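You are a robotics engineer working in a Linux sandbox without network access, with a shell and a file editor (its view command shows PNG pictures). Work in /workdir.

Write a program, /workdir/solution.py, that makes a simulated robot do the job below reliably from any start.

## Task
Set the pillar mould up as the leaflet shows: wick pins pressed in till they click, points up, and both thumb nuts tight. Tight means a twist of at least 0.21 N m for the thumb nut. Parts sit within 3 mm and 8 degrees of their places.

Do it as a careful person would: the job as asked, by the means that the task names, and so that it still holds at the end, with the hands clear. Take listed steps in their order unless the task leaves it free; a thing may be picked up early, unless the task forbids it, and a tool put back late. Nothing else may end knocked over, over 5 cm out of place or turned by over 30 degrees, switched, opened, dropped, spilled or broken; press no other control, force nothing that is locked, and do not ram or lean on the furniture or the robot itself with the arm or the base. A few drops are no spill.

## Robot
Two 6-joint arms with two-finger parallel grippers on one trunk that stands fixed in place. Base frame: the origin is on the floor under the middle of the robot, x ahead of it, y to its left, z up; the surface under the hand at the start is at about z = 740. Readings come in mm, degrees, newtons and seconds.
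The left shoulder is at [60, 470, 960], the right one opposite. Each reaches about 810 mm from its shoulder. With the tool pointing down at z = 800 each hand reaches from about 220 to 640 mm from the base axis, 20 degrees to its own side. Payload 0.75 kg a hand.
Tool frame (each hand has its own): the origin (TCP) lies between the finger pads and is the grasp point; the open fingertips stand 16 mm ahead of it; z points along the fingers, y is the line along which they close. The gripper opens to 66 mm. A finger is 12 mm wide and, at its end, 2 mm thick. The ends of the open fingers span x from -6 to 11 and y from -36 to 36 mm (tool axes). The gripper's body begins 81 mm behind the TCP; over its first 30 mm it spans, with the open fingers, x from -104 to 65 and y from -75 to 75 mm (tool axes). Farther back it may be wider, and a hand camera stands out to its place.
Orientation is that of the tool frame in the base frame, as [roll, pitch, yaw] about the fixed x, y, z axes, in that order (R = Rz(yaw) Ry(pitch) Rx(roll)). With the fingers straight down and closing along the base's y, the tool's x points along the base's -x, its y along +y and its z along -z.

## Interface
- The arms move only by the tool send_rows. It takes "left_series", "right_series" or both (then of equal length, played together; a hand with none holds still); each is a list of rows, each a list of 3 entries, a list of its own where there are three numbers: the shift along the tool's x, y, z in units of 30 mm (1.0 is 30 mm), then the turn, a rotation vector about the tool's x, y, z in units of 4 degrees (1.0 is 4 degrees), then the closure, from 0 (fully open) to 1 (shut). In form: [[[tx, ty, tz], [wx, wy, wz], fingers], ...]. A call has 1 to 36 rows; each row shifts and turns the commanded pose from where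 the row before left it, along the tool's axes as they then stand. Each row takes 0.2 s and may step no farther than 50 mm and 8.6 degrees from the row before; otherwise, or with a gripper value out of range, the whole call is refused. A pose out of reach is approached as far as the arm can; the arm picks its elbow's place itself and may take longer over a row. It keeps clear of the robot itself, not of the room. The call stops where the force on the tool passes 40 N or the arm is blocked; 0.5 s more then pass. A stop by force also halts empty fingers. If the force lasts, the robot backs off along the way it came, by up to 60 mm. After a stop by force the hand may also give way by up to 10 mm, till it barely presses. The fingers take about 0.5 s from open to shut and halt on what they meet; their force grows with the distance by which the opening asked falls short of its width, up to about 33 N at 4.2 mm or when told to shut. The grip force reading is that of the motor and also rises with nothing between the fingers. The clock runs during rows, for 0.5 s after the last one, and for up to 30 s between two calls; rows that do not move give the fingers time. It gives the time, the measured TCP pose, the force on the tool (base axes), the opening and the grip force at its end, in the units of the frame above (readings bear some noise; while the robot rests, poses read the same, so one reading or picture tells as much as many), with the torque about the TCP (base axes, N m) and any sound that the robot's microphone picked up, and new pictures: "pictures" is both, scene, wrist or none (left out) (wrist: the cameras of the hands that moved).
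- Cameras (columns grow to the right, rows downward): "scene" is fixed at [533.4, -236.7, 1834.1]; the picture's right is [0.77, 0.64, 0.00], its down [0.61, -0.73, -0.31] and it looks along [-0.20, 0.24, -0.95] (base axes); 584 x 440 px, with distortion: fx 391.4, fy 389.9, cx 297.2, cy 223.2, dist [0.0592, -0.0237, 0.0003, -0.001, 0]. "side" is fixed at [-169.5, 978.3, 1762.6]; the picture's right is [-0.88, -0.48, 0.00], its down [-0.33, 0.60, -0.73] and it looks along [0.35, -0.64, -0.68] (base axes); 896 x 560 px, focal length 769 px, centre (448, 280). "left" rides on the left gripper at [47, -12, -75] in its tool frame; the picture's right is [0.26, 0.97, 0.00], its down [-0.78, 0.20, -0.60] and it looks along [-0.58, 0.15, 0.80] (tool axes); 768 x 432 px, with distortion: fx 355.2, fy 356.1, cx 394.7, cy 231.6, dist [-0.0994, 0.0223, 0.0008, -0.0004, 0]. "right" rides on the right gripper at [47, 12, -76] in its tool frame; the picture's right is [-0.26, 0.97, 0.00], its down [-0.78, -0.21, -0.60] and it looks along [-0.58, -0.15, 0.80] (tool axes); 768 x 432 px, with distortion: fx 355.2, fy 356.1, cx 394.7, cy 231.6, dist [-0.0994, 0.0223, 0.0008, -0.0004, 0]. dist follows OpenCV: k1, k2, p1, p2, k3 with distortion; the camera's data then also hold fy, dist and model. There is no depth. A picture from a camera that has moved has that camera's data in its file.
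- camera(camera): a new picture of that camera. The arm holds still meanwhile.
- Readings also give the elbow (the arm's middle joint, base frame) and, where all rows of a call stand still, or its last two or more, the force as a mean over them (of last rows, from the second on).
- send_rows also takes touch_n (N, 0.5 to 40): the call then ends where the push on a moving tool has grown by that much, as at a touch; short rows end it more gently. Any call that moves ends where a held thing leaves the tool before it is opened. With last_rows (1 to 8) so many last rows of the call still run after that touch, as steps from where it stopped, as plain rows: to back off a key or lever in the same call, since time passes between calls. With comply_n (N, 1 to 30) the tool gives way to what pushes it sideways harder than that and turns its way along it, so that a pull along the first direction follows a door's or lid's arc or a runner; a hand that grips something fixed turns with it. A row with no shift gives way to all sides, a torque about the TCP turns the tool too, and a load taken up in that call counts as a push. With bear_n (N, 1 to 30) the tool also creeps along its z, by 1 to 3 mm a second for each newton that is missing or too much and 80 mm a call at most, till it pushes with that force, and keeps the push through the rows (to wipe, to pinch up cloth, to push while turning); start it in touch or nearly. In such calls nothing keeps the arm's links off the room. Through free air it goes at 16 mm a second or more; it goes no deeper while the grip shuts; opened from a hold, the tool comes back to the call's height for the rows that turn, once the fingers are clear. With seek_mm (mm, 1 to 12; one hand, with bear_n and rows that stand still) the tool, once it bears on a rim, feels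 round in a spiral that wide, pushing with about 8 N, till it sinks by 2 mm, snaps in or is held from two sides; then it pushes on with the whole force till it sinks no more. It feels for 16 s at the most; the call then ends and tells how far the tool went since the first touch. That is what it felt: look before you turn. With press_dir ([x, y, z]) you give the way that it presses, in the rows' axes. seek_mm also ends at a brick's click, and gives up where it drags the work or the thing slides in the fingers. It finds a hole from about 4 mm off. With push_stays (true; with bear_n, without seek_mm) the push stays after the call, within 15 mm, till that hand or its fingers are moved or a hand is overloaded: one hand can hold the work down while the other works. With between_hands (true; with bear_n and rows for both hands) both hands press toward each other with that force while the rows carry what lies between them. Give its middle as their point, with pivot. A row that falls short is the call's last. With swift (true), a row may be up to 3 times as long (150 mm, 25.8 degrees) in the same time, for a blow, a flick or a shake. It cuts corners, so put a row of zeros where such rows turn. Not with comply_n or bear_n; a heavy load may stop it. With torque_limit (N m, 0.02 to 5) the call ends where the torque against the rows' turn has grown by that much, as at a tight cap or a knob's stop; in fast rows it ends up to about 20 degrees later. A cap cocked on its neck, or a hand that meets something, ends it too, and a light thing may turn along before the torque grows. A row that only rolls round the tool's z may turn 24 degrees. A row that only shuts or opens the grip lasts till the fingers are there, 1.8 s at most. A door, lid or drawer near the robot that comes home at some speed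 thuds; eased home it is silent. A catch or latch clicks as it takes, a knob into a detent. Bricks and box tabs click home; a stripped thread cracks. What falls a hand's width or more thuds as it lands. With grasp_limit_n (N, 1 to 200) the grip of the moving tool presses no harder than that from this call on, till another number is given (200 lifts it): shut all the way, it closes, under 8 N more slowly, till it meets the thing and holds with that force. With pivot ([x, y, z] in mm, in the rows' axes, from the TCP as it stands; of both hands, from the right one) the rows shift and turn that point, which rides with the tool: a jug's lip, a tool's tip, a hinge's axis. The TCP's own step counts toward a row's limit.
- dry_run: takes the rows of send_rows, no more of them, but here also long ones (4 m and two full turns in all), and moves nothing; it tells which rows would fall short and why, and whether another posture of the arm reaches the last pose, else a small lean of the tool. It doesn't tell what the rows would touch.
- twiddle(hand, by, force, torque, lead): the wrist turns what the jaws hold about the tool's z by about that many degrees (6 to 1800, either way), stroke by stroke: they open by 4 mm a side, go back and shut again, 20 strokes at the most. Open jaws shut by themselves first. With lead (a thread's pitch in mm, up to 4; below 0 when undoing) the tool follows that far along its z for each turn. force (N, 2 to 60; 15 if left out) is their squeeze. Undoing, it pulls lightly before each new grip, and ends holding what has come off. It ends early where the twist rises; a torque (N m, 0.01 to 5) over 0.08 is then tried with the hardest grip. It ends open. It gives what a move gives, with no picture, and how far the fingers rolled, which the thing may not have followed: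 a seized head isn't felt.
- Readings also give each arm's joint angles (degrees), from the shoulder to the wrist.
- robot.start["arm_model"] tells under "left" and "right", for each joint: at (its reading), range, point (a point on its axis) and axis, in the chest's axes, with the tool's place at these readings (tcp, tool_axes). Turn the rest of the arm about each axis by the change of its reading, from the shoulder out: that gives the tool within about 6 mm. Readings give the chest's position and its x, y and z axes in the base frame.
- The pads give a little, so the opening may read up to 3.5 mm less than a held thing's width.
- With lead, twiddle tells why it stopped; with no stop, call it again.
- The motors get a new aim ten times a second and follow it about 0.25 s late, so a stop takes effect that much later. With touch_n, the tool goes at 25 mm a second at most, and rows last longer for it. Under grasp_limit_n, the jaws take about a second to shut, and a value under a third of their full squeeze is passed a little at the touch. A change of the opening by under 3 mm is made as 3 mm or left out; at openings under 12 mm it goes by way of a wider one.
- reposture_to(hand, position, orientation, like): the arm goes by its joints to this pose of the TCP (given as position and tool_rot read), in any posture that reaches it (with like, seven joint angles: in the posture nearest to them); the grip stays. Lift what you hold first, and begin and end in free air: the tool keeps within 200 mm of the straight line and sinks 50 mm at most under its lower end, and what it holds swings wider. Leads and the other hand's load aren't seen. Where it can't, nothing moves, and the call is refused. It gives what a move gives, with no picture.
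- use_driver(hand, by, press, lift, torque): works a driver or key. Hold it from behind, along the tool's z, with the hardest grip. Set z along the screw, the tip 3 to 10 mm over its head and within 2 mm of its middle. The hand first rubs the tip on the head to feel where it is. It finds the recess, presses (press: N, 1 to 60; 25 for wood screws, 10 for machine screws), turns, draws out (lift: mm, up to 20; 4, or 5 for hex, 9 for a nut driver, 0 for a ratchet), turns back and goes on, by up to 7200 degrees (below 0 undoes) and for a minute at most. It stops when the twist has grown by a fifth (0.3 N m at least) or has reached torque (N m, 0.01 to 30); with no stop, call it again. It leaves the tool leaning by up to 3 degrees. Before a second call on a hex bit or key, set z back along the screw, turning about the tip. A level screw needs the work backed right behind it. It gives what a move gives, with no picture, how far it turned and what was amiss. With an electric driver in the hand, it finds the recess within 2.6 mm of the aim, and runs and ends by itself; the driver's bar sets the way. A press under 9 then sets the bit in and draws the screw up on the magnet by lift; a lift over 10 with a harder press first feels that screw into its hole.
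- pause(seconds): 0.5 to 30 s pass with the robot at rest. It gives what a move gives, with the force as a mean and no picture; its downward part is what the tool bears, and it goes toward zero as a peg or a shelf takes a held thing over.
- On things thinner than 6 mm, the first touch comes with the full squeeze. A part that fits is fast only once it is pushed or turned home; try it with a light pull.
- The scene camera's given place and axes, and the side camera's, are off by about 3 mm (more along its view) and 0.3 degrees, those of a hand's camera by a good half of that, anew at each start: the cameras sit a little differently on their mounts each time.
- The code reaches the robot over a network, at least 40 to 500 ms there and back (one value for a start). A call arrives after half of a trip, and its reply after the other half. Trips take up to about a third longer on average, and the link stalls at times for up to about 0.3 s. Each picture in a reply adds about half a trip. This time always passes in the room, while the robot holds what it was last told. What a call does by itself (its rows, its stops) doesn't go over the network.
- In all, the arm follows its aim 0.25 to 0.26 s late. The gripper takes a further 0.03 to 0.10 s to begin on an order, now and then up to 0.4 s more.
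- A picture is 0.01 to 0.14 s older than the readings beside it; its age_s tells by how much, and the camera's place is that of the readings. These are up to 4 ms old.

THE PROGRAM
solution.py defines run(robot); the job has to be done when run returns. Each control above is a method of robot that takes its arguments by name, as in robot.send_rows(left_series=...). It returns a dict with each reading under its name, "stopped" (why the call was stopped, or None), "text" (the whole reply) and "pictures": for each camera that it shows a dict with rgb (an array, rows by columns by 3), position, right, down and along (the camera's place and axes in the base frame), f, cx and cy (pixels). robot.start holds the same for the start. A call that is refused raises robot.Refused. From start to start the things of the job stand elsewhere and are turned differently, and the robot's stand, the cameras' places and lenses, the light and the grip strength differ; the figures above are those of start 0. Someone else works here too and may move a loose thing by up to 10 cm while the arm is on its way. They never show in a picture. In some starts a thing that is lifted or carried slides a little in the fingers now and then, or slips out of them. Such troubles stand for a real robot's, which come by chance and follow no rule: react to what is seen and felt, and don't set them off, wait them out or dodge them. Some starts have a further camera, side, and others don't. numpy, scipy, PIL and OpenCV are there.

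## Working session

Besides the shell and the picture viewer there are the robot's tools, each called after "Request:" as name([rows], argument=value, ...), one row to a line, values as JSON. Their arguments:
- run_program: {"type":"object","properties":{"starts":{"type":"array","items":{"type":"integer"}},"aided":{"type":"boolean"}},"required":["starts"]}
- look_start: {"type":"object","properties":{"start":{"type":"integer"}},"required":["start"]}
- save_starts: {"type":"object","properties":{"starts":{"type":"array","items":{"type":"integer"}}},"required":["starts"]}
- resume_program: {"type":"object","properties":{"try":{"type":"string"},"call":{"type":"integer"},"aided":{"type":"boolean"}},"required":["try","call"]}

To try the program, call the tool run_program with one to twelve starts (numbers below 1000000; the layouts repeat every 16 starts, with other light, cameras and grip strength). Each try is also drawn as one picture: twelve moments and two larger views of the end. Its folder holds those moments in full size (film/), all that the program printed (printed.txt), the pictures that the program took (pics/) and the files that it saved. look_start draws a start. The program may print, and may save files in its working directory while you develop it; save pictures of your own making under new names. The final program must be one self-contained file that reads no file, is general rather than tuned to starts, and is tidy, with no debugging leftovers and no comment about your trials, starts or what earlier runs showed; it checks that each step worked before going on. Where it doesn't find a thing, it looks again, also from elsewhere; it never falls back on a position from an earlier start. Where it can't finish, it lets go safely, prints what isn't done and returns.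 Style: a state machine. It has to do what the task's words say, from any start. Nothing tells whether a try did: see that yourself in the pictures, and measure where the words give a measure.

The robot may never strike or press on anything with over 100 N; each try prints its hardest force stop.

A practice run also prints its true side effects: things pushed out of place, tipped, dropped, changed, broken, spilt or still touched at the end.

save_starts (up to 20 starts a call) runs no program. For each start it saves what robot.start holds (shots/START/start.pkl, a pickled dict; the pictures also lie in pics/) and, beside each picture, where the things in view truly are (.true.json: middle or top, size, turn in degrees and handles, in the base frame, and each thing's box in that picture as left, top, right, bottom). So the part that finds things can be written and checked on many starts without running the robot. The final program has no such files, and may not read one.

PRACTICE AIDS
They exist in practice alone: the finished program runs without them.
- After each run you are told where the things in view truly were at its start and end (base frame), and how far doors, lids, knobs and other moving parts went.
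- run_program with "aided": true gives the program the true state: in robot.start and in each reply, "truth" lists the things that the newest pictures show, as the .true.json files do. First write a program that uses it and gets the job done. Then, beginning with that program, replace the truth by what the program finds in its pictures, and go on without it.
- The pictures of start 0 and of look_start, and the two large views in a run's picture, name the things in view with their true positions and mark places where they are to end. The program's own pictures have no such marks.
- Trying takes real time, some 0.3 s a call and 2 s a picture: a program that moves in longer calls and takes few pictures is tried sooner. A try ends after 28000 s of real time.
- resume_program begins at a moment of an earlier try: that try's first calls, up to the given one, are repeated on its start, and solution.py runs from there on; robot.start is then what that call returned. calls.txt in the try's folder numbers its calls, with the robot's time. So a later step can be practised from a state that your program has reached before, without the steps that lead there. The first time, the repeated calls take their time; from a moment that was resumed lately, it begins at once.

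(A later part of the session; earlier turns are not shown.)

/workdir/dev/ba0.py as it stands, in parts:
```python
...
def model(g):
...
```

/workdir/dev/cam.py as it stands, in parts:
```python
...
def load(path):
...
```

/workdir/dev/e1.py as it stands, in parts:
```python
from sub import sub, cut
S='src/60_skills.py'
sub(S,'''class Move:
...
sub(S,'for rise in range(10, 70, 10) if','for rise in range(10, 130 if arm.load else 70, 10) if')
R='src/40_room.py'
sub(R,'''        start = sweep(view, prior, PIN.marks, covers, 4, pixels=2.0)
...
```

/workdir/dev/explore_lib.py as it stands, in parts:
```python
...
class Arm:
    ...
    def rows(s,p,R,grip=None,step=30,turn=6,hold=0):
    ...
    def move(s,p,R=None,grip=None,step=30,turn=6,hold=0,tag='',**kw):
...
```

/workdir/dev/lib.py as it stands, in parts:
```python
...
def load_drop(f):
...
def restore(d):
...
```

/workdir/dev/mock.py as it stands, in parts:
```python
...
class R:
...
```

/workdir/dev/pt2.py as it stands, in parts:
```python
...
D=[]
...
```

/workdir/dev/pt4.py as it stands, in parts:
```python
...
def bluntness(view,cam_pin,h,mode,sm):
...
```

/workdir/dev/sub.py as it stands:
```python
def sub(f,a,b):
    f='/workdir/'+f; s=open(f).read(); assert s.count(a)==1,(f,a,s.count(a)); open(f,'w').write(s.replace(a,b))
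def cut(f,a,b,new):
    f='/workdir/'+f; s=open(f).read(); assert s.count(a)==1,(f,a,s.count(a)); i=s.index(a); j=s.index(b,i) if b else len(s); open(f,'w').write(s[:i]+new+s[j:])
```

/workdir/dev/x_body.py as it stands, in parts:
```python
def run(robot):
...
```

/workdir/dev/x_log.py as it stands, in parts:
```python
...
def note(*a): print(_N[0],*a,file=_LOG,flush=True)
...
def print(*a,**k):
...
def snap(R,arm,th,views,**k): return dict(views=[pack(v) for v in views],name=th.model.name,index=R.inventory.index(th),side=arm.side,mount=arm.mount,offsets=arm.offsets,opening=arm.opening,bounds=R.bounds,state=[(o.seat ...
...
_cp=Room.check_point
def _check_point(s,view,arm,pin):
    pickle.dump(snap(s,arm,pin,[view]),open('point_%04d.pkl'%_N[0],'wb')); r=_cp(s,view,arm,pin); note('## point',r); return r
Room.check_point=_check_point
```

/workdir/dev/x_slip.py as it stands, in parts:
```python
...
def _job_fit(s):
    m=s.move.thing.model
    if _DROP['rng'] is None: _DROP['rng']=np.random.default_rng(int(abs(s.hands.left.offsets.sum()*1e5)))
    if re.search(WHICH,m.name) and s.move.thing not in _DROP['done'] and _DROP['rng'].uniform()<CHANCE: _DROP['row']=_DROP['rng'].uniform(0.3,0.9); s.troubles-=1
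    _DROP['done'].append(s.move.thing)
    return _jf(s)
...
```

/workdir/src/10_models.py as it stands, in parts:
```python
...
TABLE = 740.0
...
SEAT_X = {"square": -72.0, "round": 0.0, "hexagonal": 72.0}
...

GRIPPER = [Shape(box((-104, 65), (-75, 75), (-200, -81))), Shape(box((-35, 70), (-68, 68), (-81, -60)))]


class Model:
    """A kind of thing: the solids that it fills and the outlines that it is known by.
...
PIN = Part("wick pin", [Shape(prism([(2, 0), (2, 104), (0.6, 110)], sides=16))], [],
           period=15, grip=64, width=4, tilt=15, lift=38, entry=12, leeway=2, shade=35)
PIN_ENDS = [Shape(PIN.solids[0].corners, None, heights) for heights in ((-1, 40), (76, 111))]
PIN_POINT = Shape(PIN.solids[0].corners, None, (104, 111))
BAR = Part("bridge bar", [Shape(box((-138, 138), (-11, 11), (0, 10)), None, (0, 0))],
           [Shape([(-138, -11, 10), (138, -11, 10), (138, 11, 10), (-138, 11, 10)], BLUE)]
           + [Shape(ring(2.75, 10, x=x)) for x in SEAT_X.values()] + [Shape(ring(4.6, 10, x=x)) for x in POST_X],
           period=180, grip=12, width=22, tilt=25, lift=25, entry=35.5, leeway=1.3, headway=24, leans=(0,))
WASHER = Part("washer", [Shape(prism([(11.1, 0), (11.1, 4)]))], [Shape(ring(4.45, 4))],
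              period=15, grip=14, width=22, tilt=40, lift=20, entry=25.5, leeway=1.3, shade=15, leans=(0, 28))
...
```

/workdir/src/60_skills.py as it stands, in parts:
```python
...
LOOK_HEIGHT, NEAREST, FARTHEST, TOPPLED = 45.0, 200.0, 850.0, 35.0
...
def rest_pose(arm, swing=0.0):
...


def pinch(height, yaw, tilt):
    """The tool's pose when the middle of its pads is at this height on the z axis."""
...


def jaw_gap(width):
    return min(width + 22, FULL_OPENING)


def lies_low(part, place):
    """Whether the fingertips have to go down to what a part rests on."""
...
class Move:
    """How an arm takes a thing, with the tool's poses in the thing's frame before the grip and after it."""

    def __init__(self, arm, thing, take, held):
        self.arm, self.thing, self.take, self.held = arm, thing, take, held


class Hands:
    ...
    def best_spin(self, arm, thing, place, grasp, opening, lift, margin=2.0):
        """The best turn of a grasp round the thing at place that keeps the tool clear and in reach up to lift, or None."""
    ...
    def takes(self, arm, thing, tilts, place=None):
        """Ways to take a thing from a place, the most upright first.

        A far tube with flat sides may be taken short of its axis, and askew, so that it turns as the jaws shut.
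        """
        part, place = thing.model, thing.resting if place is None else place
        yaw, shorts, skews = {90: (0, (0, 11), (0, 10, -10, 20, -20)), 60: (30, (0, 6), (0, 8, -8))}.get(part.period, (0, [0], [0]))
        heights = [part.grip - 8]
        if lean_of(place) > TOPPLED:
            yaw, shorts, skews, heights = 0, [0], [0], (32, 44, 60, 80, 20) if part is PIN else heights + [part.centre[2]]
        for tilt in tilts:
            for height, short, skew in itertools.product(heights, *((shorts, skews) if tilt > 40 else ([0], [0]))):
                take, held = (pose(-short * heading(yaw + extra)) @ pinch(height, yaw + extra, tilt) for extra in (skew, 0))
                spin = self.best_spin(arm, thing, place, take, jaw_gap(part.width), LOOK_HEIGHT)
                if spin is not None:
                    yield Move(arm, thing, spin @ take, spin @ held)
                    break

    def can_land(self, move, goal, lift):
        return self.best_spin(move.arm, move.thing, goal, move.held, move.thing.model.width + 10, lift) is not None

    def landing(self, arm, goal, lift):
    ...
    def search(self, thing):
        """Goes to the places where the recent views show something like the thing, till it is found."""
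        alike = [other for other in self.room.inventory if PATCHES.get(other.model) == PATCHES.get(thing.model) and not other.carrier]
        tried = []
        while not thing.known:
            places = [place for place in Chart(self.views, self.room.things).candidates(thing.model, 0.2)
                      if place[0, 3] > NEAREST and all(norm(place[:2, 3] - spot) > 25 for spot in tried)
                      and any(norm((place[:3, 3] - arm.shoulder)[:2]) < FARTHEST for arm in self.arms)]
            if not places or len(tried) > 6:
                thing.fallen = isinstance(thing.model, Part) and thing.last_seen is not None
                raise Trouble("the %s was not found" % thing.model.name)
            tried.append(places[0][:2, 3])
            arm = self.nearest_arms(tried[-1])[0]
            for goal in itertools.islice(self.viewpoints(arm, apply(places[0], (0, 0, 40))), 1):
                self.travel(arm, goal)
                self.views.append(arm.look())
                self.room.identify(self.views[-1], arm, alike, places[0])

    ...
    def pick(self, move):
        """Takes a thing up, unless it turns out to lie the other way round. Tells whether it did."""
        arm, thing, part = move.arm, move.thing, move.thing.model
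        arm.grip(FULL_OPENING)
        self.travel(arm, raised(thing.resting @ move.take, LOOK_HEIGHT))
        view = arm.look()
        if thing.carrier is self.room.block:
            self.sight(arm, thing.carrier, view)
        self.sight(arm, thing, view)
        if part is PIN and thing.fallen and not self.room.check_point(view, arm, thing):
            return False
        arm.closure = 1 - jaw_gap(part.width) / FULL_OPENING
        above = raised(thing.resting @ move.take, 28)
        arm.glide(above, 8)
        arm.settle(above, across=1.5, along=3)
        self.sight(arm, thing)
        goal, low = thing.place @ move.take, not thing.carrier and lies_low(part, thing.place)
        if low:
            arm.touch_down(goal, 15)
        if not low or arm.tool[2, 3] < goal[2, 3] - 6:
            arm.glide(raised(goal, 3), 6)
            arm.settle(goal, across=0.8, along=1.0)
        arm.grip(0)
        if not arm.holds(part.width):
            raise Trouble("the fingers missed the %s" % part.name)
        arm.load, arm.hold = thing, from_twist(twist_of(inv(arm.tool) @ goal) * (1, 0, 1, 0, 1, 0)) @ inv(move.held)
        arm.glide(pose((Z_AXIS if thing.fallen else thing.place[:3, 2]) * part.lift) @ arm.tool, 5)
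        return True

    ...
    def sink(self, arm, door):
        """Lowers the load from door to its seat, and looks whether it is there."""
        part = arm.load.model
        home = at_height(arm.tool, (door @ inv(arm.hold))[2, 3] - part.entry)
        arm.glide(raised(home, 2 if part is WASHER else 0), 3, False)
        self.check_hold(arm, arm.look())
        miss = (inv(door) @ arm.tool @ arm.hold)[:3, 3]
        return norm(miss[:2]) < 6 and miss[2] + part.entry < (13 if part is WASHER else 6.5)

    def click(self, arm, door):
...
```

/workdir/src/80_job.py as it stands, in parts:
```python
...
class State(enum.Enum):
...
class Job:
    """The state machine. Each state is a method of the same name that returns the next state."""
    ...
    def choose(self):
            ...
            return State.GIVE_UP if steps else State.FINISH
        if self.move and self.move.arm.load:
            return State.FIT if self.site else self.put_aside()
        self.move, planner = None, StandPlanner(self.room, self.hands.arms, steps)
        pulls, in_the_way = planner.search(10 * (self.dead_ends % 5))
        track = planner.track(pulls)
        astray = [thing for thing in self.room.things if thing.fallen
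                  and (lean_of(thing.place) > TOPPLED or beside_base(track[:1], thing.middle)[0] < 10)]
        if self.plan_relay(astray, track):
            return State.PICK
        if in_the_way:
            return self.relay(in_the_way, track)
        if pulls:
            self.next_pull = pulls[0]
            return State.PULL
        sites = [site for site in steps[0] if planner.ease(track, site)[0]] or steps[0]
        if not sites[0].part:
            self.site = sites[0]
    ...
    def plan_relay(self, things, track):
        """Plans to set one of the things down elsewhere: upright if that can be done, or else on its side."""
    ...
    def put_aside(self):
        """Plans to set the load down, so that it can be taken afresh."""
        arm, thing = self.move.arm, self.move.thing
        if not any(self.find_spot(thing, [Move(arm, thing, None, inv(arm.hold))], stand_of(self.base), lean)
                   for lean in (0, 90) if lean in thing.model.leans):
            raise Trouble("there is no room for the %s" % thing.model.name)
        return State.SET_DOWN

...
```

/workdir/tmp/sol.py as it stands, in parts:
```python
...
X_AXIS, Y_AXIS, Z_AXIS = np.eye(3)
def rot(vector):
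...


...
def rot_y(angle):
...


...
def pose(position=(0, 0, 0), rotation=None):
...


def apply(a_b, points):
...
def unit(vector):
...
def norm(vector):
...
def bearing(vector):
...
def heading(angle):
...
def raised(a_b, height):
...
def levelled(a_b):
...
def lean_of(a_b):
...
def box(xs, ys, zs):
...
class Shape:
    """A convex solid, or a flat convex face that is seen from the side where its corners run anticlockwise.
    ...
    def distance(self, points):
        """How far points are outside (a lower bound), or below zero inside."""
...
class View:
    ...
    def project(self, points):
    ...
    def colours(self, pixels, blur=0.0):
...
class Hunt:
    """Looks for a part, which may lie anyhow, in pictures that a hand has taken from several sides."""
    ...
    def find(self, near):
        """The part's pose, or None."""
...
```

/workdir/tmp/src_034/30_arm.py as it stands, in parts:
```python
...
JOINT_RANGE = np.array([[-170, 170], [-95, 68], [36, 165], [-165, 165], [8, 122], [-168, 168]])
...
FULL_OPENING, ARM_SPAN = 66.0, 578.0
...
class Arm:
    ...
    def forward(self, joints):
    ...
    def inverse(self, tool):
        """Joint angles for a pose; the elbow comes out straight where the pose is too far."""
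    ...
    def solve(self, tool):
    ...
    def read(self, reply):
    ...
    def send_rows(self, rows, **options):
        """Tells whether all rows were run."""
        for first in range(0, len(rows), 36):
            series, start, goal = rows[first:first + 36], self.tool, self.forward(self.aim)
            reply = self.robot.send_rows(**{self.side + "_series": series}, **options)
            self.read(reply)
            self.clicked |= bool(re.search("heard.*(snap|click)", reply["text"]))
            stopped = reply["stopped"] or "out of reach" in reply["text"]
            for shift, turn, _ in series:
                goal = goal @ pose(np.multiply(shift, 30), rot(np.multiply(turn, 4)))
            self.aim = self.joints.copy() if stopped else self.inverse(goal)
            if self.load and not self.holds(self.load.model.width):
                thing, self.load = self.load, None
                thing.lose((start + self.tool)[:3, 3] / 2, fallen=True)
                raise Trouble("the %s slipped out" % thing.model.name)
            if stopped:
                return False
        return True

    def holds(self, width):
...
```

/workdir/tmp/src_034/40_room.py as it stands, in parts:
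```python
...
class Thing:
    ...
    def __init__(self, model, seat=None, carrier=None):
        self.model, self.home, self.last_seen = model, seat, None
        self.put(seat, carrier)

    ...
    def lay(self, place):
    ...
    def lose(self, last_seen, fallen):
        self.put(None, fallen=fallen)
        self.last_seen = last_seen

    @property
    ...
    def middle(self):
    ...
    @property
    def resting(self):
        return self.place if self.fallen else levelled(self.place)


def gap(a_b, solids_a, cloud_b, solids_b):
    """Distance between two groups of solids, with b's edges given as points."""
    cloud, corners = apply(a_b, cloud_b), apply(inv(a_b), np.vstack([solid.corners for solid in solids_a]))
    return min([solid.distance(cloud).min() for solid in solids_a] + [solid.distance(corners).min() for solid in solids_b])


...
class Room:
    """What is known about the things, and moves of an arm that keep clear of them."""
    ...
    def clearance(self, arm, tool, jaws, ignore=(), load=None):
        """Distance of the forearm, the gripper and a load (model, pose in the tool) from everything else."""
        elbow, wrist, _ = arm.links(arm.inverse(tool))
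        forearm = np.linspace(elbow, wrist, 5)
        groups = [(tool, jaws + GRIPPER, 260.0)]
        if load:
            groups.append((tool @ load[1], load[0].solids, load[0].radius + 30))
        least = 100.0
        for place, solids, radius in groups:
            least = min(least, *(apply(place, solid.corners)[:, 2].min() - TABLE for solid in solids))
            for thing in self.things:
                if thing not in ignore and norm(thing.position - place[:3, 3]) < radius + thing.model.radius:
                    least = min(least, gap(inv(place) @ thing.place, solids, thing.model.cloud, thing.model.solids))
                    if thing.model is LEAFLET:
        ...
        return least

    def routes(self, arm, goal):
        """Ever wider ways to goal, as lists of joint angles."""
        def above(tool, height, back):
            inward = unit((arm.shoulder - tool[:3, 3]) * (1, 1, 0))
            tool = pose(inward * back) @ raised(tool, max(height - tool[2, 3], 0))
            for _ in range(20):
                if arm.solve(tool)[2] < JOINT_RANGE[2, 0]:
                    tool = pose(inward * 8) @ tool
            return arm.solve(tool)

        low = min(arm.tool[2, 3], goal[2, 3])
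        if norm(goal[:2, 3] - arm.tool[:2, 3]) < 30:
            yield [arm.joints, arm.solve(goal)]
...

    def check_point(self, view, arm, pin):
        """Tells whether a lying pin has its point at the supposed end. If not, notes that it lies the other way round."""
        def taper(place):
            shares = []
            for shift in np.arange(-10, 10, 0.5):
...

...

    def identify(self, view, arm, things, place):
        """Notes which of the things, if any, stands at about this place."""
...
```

Request:
run_program(starts=[0], aided=true)

```text
start 0: the program ran to its end; ended at 3 s after 14 calls; force stops 0; side effects: none; picture: runs/036_start0/film.png
truly, at the start (base frame, mm): mould base middle [379.0, 114.0, 809.0], turned 172.0 degrees; square mould tube middle [425.0, 449.0, 782.0], turned -119.0 degrees; round mould tube middle [298.0, 496.0, 782.0], turned -5.0 degrees; hexagonal mould tube middle [295.0, 298.0, 782.0], turned -42.0 degrees; bridge bar middle [421.0, -274.0, 771.0], turned -112.0 degrees; washer middle [372.0, -167.0, 764.0], turned -112.0 degrees; washer middle [352.0, -218.0, 764.0], turned -112.0 degrees; wick pin middle [509.0, 378.0, 803.0], turned -93.0 degrees; wick pin middle [506.0, 328.0, 803.0], turned -93.0 degrees; wick pin middle [504.0, 279.0, 803.0], turned -93.0 degrees; thumb nut middle [332.0, -268.0, 770.0], turned -112.0 degrees; thumb nut middle [312.0, -318.0, 770.0], turned -112.0 degrees; parts board middle [379.0, -258.0, 753.0], turned -112.0 degrees; leaflet middle [657.0, 67.0, 873.0], turned -91.0 degrees; pin block middle [508.0, 329.0, 757.0], turned -93.0 degrees
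truly, at the end (base frame, mm): mould base middle [379.0, 114.0, 809.0], turned 172.0 degrees; square mould tube middle [425.0, 449.0, 782.0], turned -119.0 degrees; round mould tube middle [298.0, 496.0, 782.0], turned -5.0 degrees; hexagonal mould tube middle [295.0, 298.0, 782.0], turned -42.0 degrees; bridge bar middle [421.0, -274.0, 771.0], turned -112.0 degrees; washer middle [372.0, -167.0, 764.0], turned -112.0 degrees; washer middle [352.0, -218.0, 764.0], turned -112.0 degrees; wick pin middle [509.0, 378.0, 803.0], turned -93.0 degrees; wick pin middle [506.0, 328.0, 803.0], turned -93.0 degrees; wick pin middle [504.0, 279.0, 803.0], turned -93.0 degrees; thumb nut middle [332.0, -268.0, 770.0], turned -112.0 degrees; thumb nut middle [312.0, -318.0, 770.0], turned -112.0 degrees; parts board middle [379.0, -258.0, 753.0], turned -112.0 degrees; leaflet middle [657.0, 67.0, 873.0], turned -91.0 degrees; pin block middle [508.0, 329.0, 757.0], turned -93.0 degrees
150 150 780 0 [150. 150. 980.] False s body; short by 71.0 mm and 0.0 degrees; no clear posture reaches the last pose from here
180 150 760 0 [180. 150. 960.] True s body; short by 90.0 mm and 0.0 degrees; no clear posture reaches the last pose from here
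210 150 760 0 [210. 150. 960.] True  from here; it does with the tool turned by [-11.0, 11.0, 0.0] degrees about the base axes
240 150 760 0 [240. 150. 960.] True ok
280 150 760 30 [180. 150. 933.] True ok
320 150 760 30 [220. 150. 933.] True ok
320 150 760 50 [167. 150. 888.] True 's body; short by 3.0 mm and 0.0 degrees; another posture of the arm reaches the last pose
360 150 760 50 [207. 150. 888.] True ok
400 150 760 50 [247. 150. 888.] True ok
380 150 780 70 [192. 150. 848.] True ok
420 150 780 70 [232. 150. 848.] True ok
260 470 760 0 [260. 470. 960.] True ok
380 470 760 40 [252. 470. 913.] False sture; short by 125.0 mm and 0.0 degrees; another posture of the arm reaches the last pose
450 470 760 55 [286. 470. 875.] False om this posture; short by 40.0 mm and 8.0 degrees; another posture of the arm reaches the last pose)
```

```bash
cd /workdir/dev && python3 - <<'E'
from sub import *
sub('src/10_models.py','''

GRIPPER = [Shape(box((-104, 65), (-75, 75), (-200, -81))), Shape(box((-35, 70), (-68, 68), (-81, -60)))]
''','''GRIPPER = [Shape(box((-104, 65), (-75, 75), (-200, -81))), Shape(box((-35, 70), (-68, 68), (-81, -60)))]
TRUNK = [Shape(box((-200, 158), (-600, 600), (0, 888)))] + [Shape(box((-50, 170), (y - 110, y + 110), (0, 980))) for y in (-470, 470)]
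''')
sub('src/10_models.py','PIN_POINT = Shape(PIN.solids[0].corners, None, (104, 111))\n','')
sub('src/10_models.py','width=22, tilt=25, lift=25','width=22, tilt=10, lift=25')
sub('src/40_room.py','''            least = min(least, *(apply(place, solid.corners)[:, 2].min() - TABLE for solid in solids))
''','''            corners = apply(place, np.vstack([solid.corners for solid in solids]))
            least = min(least, corners[:, 2].min() - TABLE, *(solid.distance(corners).min() for solid in TRUNK))
''')
sub('src/40_room.py','''        def above(tool, height, back):
            inward = unit((arm.shoulder - tool[:3, 3]) * (1, 1, 0))
            tool = pose(inward * back) @ raised(tool, max(height - tool[2, 3], 0))
            for _ in range(20):
                if arm.solve(tool)[2] < JOINT_RANGE[2, 0]:
                    tool = pose(inward * 8) @ tool
            return arm.solve(tool)
''','''        def above(tool, height, back):
            inward, below = unit((arm.shoulder - tool[:3, 3]) * (1, 1, 0)), arm.solve(tool)
            tool = pose(inward * back) @ raised(tool, max(height - tool[2, 3], 0))
            for _ in range(20):
                if arm.solve(tool)[2] < JOINT_RANGE[2, 0]:
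                    tool = pose(inward * 8) @ tool
            joints = np.clip(arm.solve(tool), *JOINT_RANGE.T)
            wrist_flips = np.abs(joints - below)[[3, 5]].max() > 60
            return np.r_[joints[:3], below[3:]] if wrist_flips else joints
''')
sub('src/40_room.py','''        self.model, self.home, self.last_seen = model, seat, None
''','''        self.model, self.home, self.last_seen, self.point_evidence = model, seat, None, 0.0
''')
sub('src/40_room.py','''        self.last_seen = last_seen
''','''        self.last_seen, self.point_evidence = last_seen, 0.0
''')
sub('src/40_room.py','''    def resting(self):
        return self.place if self.fallen else levelled(self.place)
''','''    def resting(self):
        """The pose that a grasp is planned for. A bar that has rolled over an edge is righted by the jaws."""
        roll = bearing(self.place[2, [2, 1]]) * (self.model is BAR)
        return self.place @ pose(BAR.centre, rot((-roll, 0, 0))) @ pose(-BAR.centre) if self.fallen else levelled(self.place)
''')
cut('src/40_room.py','        def taper(place):','    def identify','''        def bluntness(place):
            side = unit(np.cross((inv(place) @ view.place)[:3, 3], Z_AXIS))
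            points = np.arange(98, 121, 0.5)[:, None, None] * Z_AXIS + np.arange(-6, 6.1, 0.5)[:, None] * side
            pixels = view.project(apply(inv(view.place) @ place, points))
            if np.any((pixels[:36] < 0) | (pixels[:36] > view.size)):
                return 0.58
            slopes = np.gradient(view.colours(pixels, 0.6), axis=1).reshape(len(points), -1)
            return np.linalg.norm(slopes[3:] - slopes[:-3], axis=1).max() / norm(slopes[:6].mean(0) - slopes[-6:].mean(0))

        flipped = pin.place @ pose(2 * PIN.centre, rot_y(180))
        evidence = pin.point_evidence + np.clip(bluntness(flipped) - bluntness(pin.place), -0.4, 0.4)
        pin.place, pin.point_evidence = pin.place if evidence >= 0 else flipped, abs(evidence)
        return evidence >= 0

''')
sub('src/40_room.py','def check_point(self, view, arm, pin):','def check_point(self, view, pin):')
sub('src/60_skills.py','check_point(view, arm, thing)','check_point(view, thing)')
sub('dev/x_log.py','''def _check_point(s,view,arm,pin):
    pickle.dump(snap(s,arm,pin,[view]),open('point_%04d.pkl'%_N[0],'wb')); r=_cp(s,view,arm,pin); note('## point',r); return r''','''def _check_point(s,view,pin):
    pickle.dump(snap(s,sys._getframe(1).f_locals['arm'],pin,[view]),open('point_%04d.pkl'%_N[0],'wb')); r=_cp(s,view,pin); note('## point',r,'%.2f'%pin.point_evidence); return r''')
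sub('src/30_arm.py','''            series, start, goal = rows[first:first + 36], self.tool, self.forward(self.aim)
''','''            series, way = rows[first:first + 36], [self.forward(self.aim)]
''')
sub('src/30_arm.py','''                goal = goal @ pose(np.multiply(shift, 30), rot(np.multiply(turn, 4)))
            self.aim = self.joints.copy() if stopped else self.inverse(goal)
            if self.load and not self.holds(self.load.model.width):
                thing, self.load = self.load, None
                thing.lose((start + self.tool)[:3, 3] / 2, fallen=True)
''','''                way.append(way[-1] @ pose(np.multiply(shift, 30), rot(np.multiply(turn, 4))))
            self.aim = self.joints.copy() if stopped else self.inverse(way[-1])
            if self.load and not self.holds(self.load.model.width):
                thing, self.load, points = self.load, None, np.array(way)[:, :3, 3]
                thing.lose(points[max(np.linalg.norm(points - self.tool[:3, 3], axis=1).argmin() - 3, 0)], fallen=True)
''')
sub('src/60_skills.py','''def jaw_gap(width):
    return min(width + 22, FULL_OPENING)


''','')
sub('src/60_skills.py','''    """How an arm takes a thing, with the tool's poses in the thing's frame before the grip and after it."""

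    def __init__(self, arm, thing, take, held):
        self.arm, self.thing, self.take, self.held = arm, thing, take, held
''','''    """How an arm takes a thing: the tool's pose in the thing's frame after the grip, and its pose and opening before it."""

    def __init__(self, arm, thing, held, take=None, opening=None):
        self.arm, self.thing, self.held, self.take, self.opening = arm, thing, held, take, opening
''')
sub('src/80_job.py','Move(arm, thing, None, inv(arm.hold))','Move(arm, thing, inv(arm.hold))')
cut('src/60_skills.py','''        A far tube with flat sides''','    def can_land','''        A far tube with flat sides may be taken short of its axis, and askew, so that it turns as the jaws shut.
        A thing that has strayed among others may be taken with the jaws less wide, and a bar off its middle.
        """
        part, place, strayed = thing.model, thing.resting if place is None else place, thing.last_seen is not None
        yaw, shorts, skews = {90: (0, (0, 11), (0, 10, -10, 20, -20)), 60: (30, (0, 6), (0, 8, -8))}.get(part.period, (0, [0], [0]))
        heights, openings = [part.grip - 8], [min(part.width + 22, FULL_OPENING)] + [part.width + 11] * strayed
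        if lean_of(place) > TOPPLED:
            yaw, shorts, skews, heights = 0, [0], [0], (32, 44, 60, 80, 20, 96) if part is PIN else heights + [part.centre[2]]
        for tilt in tilts:
            variants = ((0, 25, -25, 50, -50), [0]) if part is BAR and strayed else (shorts, skews) if tilt > 40 else ([0], [0])
            for height, short, skew, opening in itertools.product(heights, *variants, openings):
                take, held = (pose(-short * heading(yaw + extra)) @ pinch(height, yaw + extra, tilt) for extra in (skew, 0))
                spin = self.best_spin(arm, thing, place, take, opening, LOOK_HEIGHT)
                if spin is not None:
                    yield Move(arm, thing, spin @ held, spin @ take, opening)
                    break

''')
sub('src/60_skills.py','jaw_gap(part.width) / FULL','move.opening / FULL')
sub('src/60_skills.py','goal, low = thing.place @ move.take, not','goal, low = (thing.resting if thing.fallen else thing.place) @ move.take, not')
sub('src/60_skills.py','''        miss = (inv(door) @ arm.tool @ arm.hold)[:3, 3]
        return norm(miss[:2]) < 6 and miss[2] + part.entry < (13 if part is WASHER else 6.5)
''','''        miss = inv(door) @ arm.tool @ arm.hold
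        height = miss[2, 3] + part.entry + (part is BAR) * SEAT_X["hexagonal"] * abs(miss[2, 0])
        return norm(miss[:2, 3]) < 6 and height < (13 if part in (WASHER, BAR) else 6.5)
''')
E
cat > pt6.py <<'E'
exec(open('pt2.py').read().split('def pointedness')[0])
o=[]
for l,f in zip(L,sorted(glob.glob('../runs/035*/point_*.pkl'))):
    d=load_drop(f); H,R,A,th=restore(d); r=R.check_point(d['views'][0],th); o.append(th.point_evidence*(1 if r==(l=='T') else -1))
print(np.sort(o))
E
python3 pt6.py; cat ../tmp/m1.txt ../tmp/m2.txt | grep -c OK;  cat ../tmp/m1.txt ../tmp/m2.txt | grep -B1 -A1 '!!' | cut -c1-300; pgrep -f mock.py
```

```text
[-0.21 -0.16 -0.15 -0.1  -0.07 -0.06 -0.01 -0.01  0.01  0.05  0.06  0.08  0.1   0.1   0.12  0.14  0.18  0.18  0.2   0.21  0.22  0.26  0.26  0.27  0.27  0.29  0.32  0.33  0.33  0.36  0.37  0.38  0.4
  0.4   0.4   0.4   0.4   0.4   0.4   0.4   0.4   0.4   0.4   0.4   0.4   0.4   0.4 ]
96
```

```bash
cd /workdir/dev && cat > pt7.py <<'E'
exec(open('pt2.py').read().split('for W,blur')[0])
def bl(view,cam_pin,k):
    side=unit(np.cross(inv(cam_pin)[:3,3],Z_AXIS)); u=np.arange(-6,6.1,0.25)
    pix=view.project(apply(cam_pin,np.arange(84,124,0.5)[:,None,None]*Z_AXIS+u[:,None]*side))
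    if np.any(pix[:64]<0) or np.any(pix[:64]>view.size): return np.nan
    S=np.gradient(view.colours(pix,0.6),axis=1); body=S[:28].mean(0)
    if k[0]=='w':
        G=(S**2).sum(2); a=np.sqrt(G.sum(1)); lev=(np.median(a[20:36])+np.median(a[-8:]))/2; e=np.cumsum(np.minimum(a,lev*1.5)-lev*k[1]).argmax()
        def width(g): g=np.maximum(g-0.15*g.max(),0); m=g@u/g.sum(); return np.sqrt(g@(u-m)**2/g.sum())
        return width((S[e-k[2]:e+1].mean(0)**2).sum(1))/width((S[e-22:e-12].mean(0)**2).sum(1))
    S=S.reshape(len(S),-1); step=np.linalg.norm(S[3:]-S[:-3],axis=1); e=28+step[28:68].argmax()
    return step[e]/norm(S[e-k[1]:e-k[1]+6].mean(0)-S[e+7:e+11].mean(0))
for k in (('s',18),('s',12),('w',1,4),('w',0.7,4),('w',0.7,6),('w',0.5,5)):
    o=[]
    for l,(f,v,cp) in zip(L,D):
        a,b=bl(v,cp,k),bl(v,cp@pose(2*PIN.centre,rot_y(180)),k); o.append((b,a) if l=='F' else (a,b))
    o=np.array(o); mid=np.nanmedian(o,0); o=np.nan_to_num(o,nan=mid.mean()); e=o[:,1]-o[:,0]
    print(k,mid,[(D[i][0][17:20]+':'+D[i][0][-8:-4],round(float(e[i]),2)) for i in np.argsort(e)[:8]])
E
python3 pt7.py
```

```text
('s', 18) [0.43 0.76] [('101:0472', -0.41), ('109:0134', -0.17), ('109:0161', -0.16), ('101:0650', -0.09), ('106:0223', -0.09), ('101:0510', 0.02), ('101:1269', 0.05), ('101:1429', 0.06)]
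('s', 12) [0.46 0.81] [('101:0472', -0.67), ('106:0223', -0.32), ('109:0161', -0.26), ('109:0134', -0.13), ('101:0650', -0.01), ('110:0147', 0.03), ('101:1429', 0.12), ('101:1269', 0.16)]
('w', 1, 4) [0.74 1.03] [('101:0472', -2.66), ('101:1269', -0.53), ('101:0553', -0.19), ('110:0179', -0.1), ('101:0930', -0.06), ('101:1469', -0.06), ('101:0898', -0.06), ('101:0590', -0.04)]
('w', 0.7, 4) [0.62 1.02] [('101:0898', -1.15), ('101:1269', -0.74), ('109:0134', -0.54), ('101:0553', -0.5), ('110:0179', -0.39), ('101:1351', -0.36), ('110:0147', -0.26), ('101:1469', -0.05)]
('w', 0.7, 6) [0.73 0.99] [('101:1269', -0.81), ('101:0553', -0.67), ('109:0134', -0.61), ('101:1351', -0.41), ('110:0147', -0.26), ('110:0179', -0.24), ('101:1469', -0.06), ('101:0685', -0.04)]
('w', 0.5, 5) [0.59 1.  ] [('101:0472', -14.31), ('101:0898', -3.07), ('101:1269', -0.7), ('109:0134', -0.63), ('109:0161', -0.62), ('101:0553', -0.43), ('110:0179', -0.4), ('101:1351', -0.39)]
```

```bash
cd /workdir/dev && python3 - <<'E'
from sub import *
sub('src/40_room.py','np.arange(98, 121, 0.5)[:, None, None]','np.arange(92, 124, 0.5)[:, None, None]')
sub('src/40_room.py','''            if np.any((pixels[:36] < 0) | (pixels[:36] > view.size)):
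                return 0.58
''','''            if np.any((pixels[:48] < 0) | (pixels[:48] > view.size)):
                return 0.63
''')
sub('src/40_room.py','''            return np.linalg.norm(slopes[3:] - slopes[:-3], axis=1).max() / norm(slopes[:6].mean(0) - slopes[-6:].mean(0))
''','''            steps = np.linalg.norm(slopes[15:55] - slopes[12:52], axis=1)
            end = slopes[steps.argmax():]
            return steps.max() / norm(end[:6].mean(0) - end[19:23].mean(0))
''')
sub('src/40_room.py','evidence = pin.point_evidence + np','evidence = pin.point_evidence / 2 + np')
E
python3 pt6.py
cat > rm.py <<'E'
# rm.py pkl... : ideal-skill run from a saved state with a fallen part
from mock import *
import mock
mock.MOVER=False
for f in sys.argv[1:]:
    f=sorted(glob.glob('../runs/%s/hunt_*.pkl'%f))[-1] if '.pkl' not in f else f
    d=load_drop(f); H,Rm,A,th=restore(d); t0=time.time(); mock.out=out=[]; mock.rng=np.random.default_rng(0)
    p=Hunt(Rm,A,d['views'],th).find(d['near'])
    if p is None: print(f,'not found'); continue
    th.lay(p); th.last_seen=d['near']; J=Job(R); J.hands,J.room,J.base=H,Rm,Rm.base
    for a in H.arms: a.joints=a.solve(rest_pose(a))
    for st in J.steps:
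        for s in st: s.done=any(t.model is s.part and t.carrier is Rm.base and abs(t.seat[0,3]-s.seat[0,3])<5 for t in Rm.inventory)
    Job.survey=lambda s:State.CHOOSE; Room.check_point=lambda *a:True
    J.run(); print(f[8:],th.model.name,apply(p,th.model.centre).round(),round(lean_of(p)),'%ds'%(time.time()-t0),' '.join(out).replace('\n   !!choose: no way to go on was found','NW')[:300],flush=True)
E
python3 rm.py 035_start104 035_start107 035_start111 > ../tmp/r1.txt 2>&1 & python3 rm.py 035_start98 035_start110 035_start106 035_start103 035_start109; wait; cat ../tmp/r1.txt
```

```text
[-0.4  -0.25 -0.19 -0.07 -0.04 -0.    0.02  0.11  0.14  0.15  0.16  0.17  0.19  0.2   0.2   0.21  0.22  0.22  0.22  0.24  0.24  0.26  0.27  0.27  0.31  0.32  0.33  0.34  0.35  0.36  0.36  0.37  0.37
  0.4   0.4   0.4   0.4   0.4   0.4   0.4   0.4   0.4   0.4   0.4   0.4   0.4   0.4 ]
035_start98/hunt_0319.pkl bridge bar [ 431. -141.  757.] 11 6s Rbar0 Rwas0 Rwas25 Rnut0 Rnut25 T T OK
035_start110/hunt_0364.pkl wick pin [465. 250. 733.] 89 19s NW NW NW P122/30/30 NW NW 
   !!Not done: wick pin, square tube, round tube, hexagonal tube, bridge bar, washer, washer, t
035_start106/hunt_0369.pkl wick pin [555. 375. 740.] 89 59s NW NW NW NW Lrou0>360,340 NW 
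   !!Not done: wick pin, wick pin, wick pin, square tube, round tube, hexagonal tube, bridge ba
035_start103/hunt_0247.pkl wick pin [287.  98. 772.] 93 17s Lpin105>520,145 Lpin50>369,131 Lpin0 Lpin0 Lpin5 Lsqu0 Lrou0 Lhex15 P122/0/135 Rbar0 Rwas0 Rwas0 Rnut0 Rnut0 T T OK
035_start109/hunt_0130.pkl wick pin [410. 201. 758.] 89 20s Lpin50>462,297 
   !!set_down: range let_go [  16.   60.   43.   19.  123. -153.] Lpin0 Lpin0 Lpin0 Lrou0 Lhex0 Lsqu10 P-122/45/75 P122/75/60 P-122/-15/30 P-122/15/15 P-122/0/195 Rbar0 Rwas0 Rwas0 Rnut0 Rnut0 T T OK
035_start104/hunt_0412.pkl bridge bar [ 456. -149.  756.] 0 7s Rbar0 Rwas0 Rwas25 Rnut0 Rnut25 T T OK
035_start107/hunt_0360.pkl bridge bar [ 435. -218.  749.] 3 8s Rbar40>400,-200 Rbar0 Rwas0 Rwas0 Rnut0 Rnut5 T T OK
035_start111/hunt_0379.pkl bridge bar [ 417. -134.  754.] 11 11s NW NW P122/-30/60 Rbar0 Rwas0 Rwas0 Rnut0 Rnut0 T T OK
```

```bash
cd /workdir/dev && python3 - <<'E'
from sub import *
cut('src/40_room.py','''        roll = bearing(''','''def gap(''','''        if not self.fallen:
            return levelled(self.place)
        roll = bearing(self.place[2, [2, 1]]) * (self.model is BAR)
        place = self.place @ pose(BAR.centre, rot((-roll, 0, 0))) @ pose(-BAR.centre)
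        return raised(place, max(TABLE - apply(place, self.model.cloud)[:, 2].min(), 0))


''')
sub('src/80_job.py','''        if self.plan_relay(astray, track):
''','''        crowd = [thing for thing in planner.loose if not thing.fallen and any(norm(thing.middle - other.middle) < 90 for other in astray)]
        if self.plan_relay(astray + crowd, track):
''')
sub('dev/x_slip.py','uniform(0.3,0.9)','uniform(0.15,0.7)')
E
python3 rm.py 035_start110 > ../tmp/r1.txt 2>&1 & python3 rm.py 035_start106; wait; cat ../tmp/r1.txt; cd ..; python3 build.py x_log x_slip x_w4; nohup bash dev/m.sh 112 207 > tmp/mock_a.txt 2>&1 &
```

```text
035_start106/hunt_0369.pkl wick pin [555. 375. 740.] 89 150s Lpin85>332,272 Lpin65>461,327 Lsqu0>580,300 Lpin55>488,369 Lrou0>340,220 Lrou0>340,220 Lrou0>340,220 Lrou0>340,220 Lrou0>340,220 Lrou0>340,220 Lrou0>340,220 Lrou0>340,220 Lrou0>340,220 Lrou0>340,220 Lrou0>340,220 Lrou0>340,220 Lrou0>340,220 Lrou0>340,220 Lrou0>340,220 Lrou0>340,220 Lrou0>340,220 Lro
035_start110/hunt_0364.pkl wick pin [465. 250. 733.] 89 12s Lpin60>534,309 Lpin0 Lhex0 Lsqu5 Lrou20>440,80 Lrou0 P-122/0/225 Rbar0 Rwas0 Rwas0 Rnut0 Rnut0 T T OK
2167 lines
```

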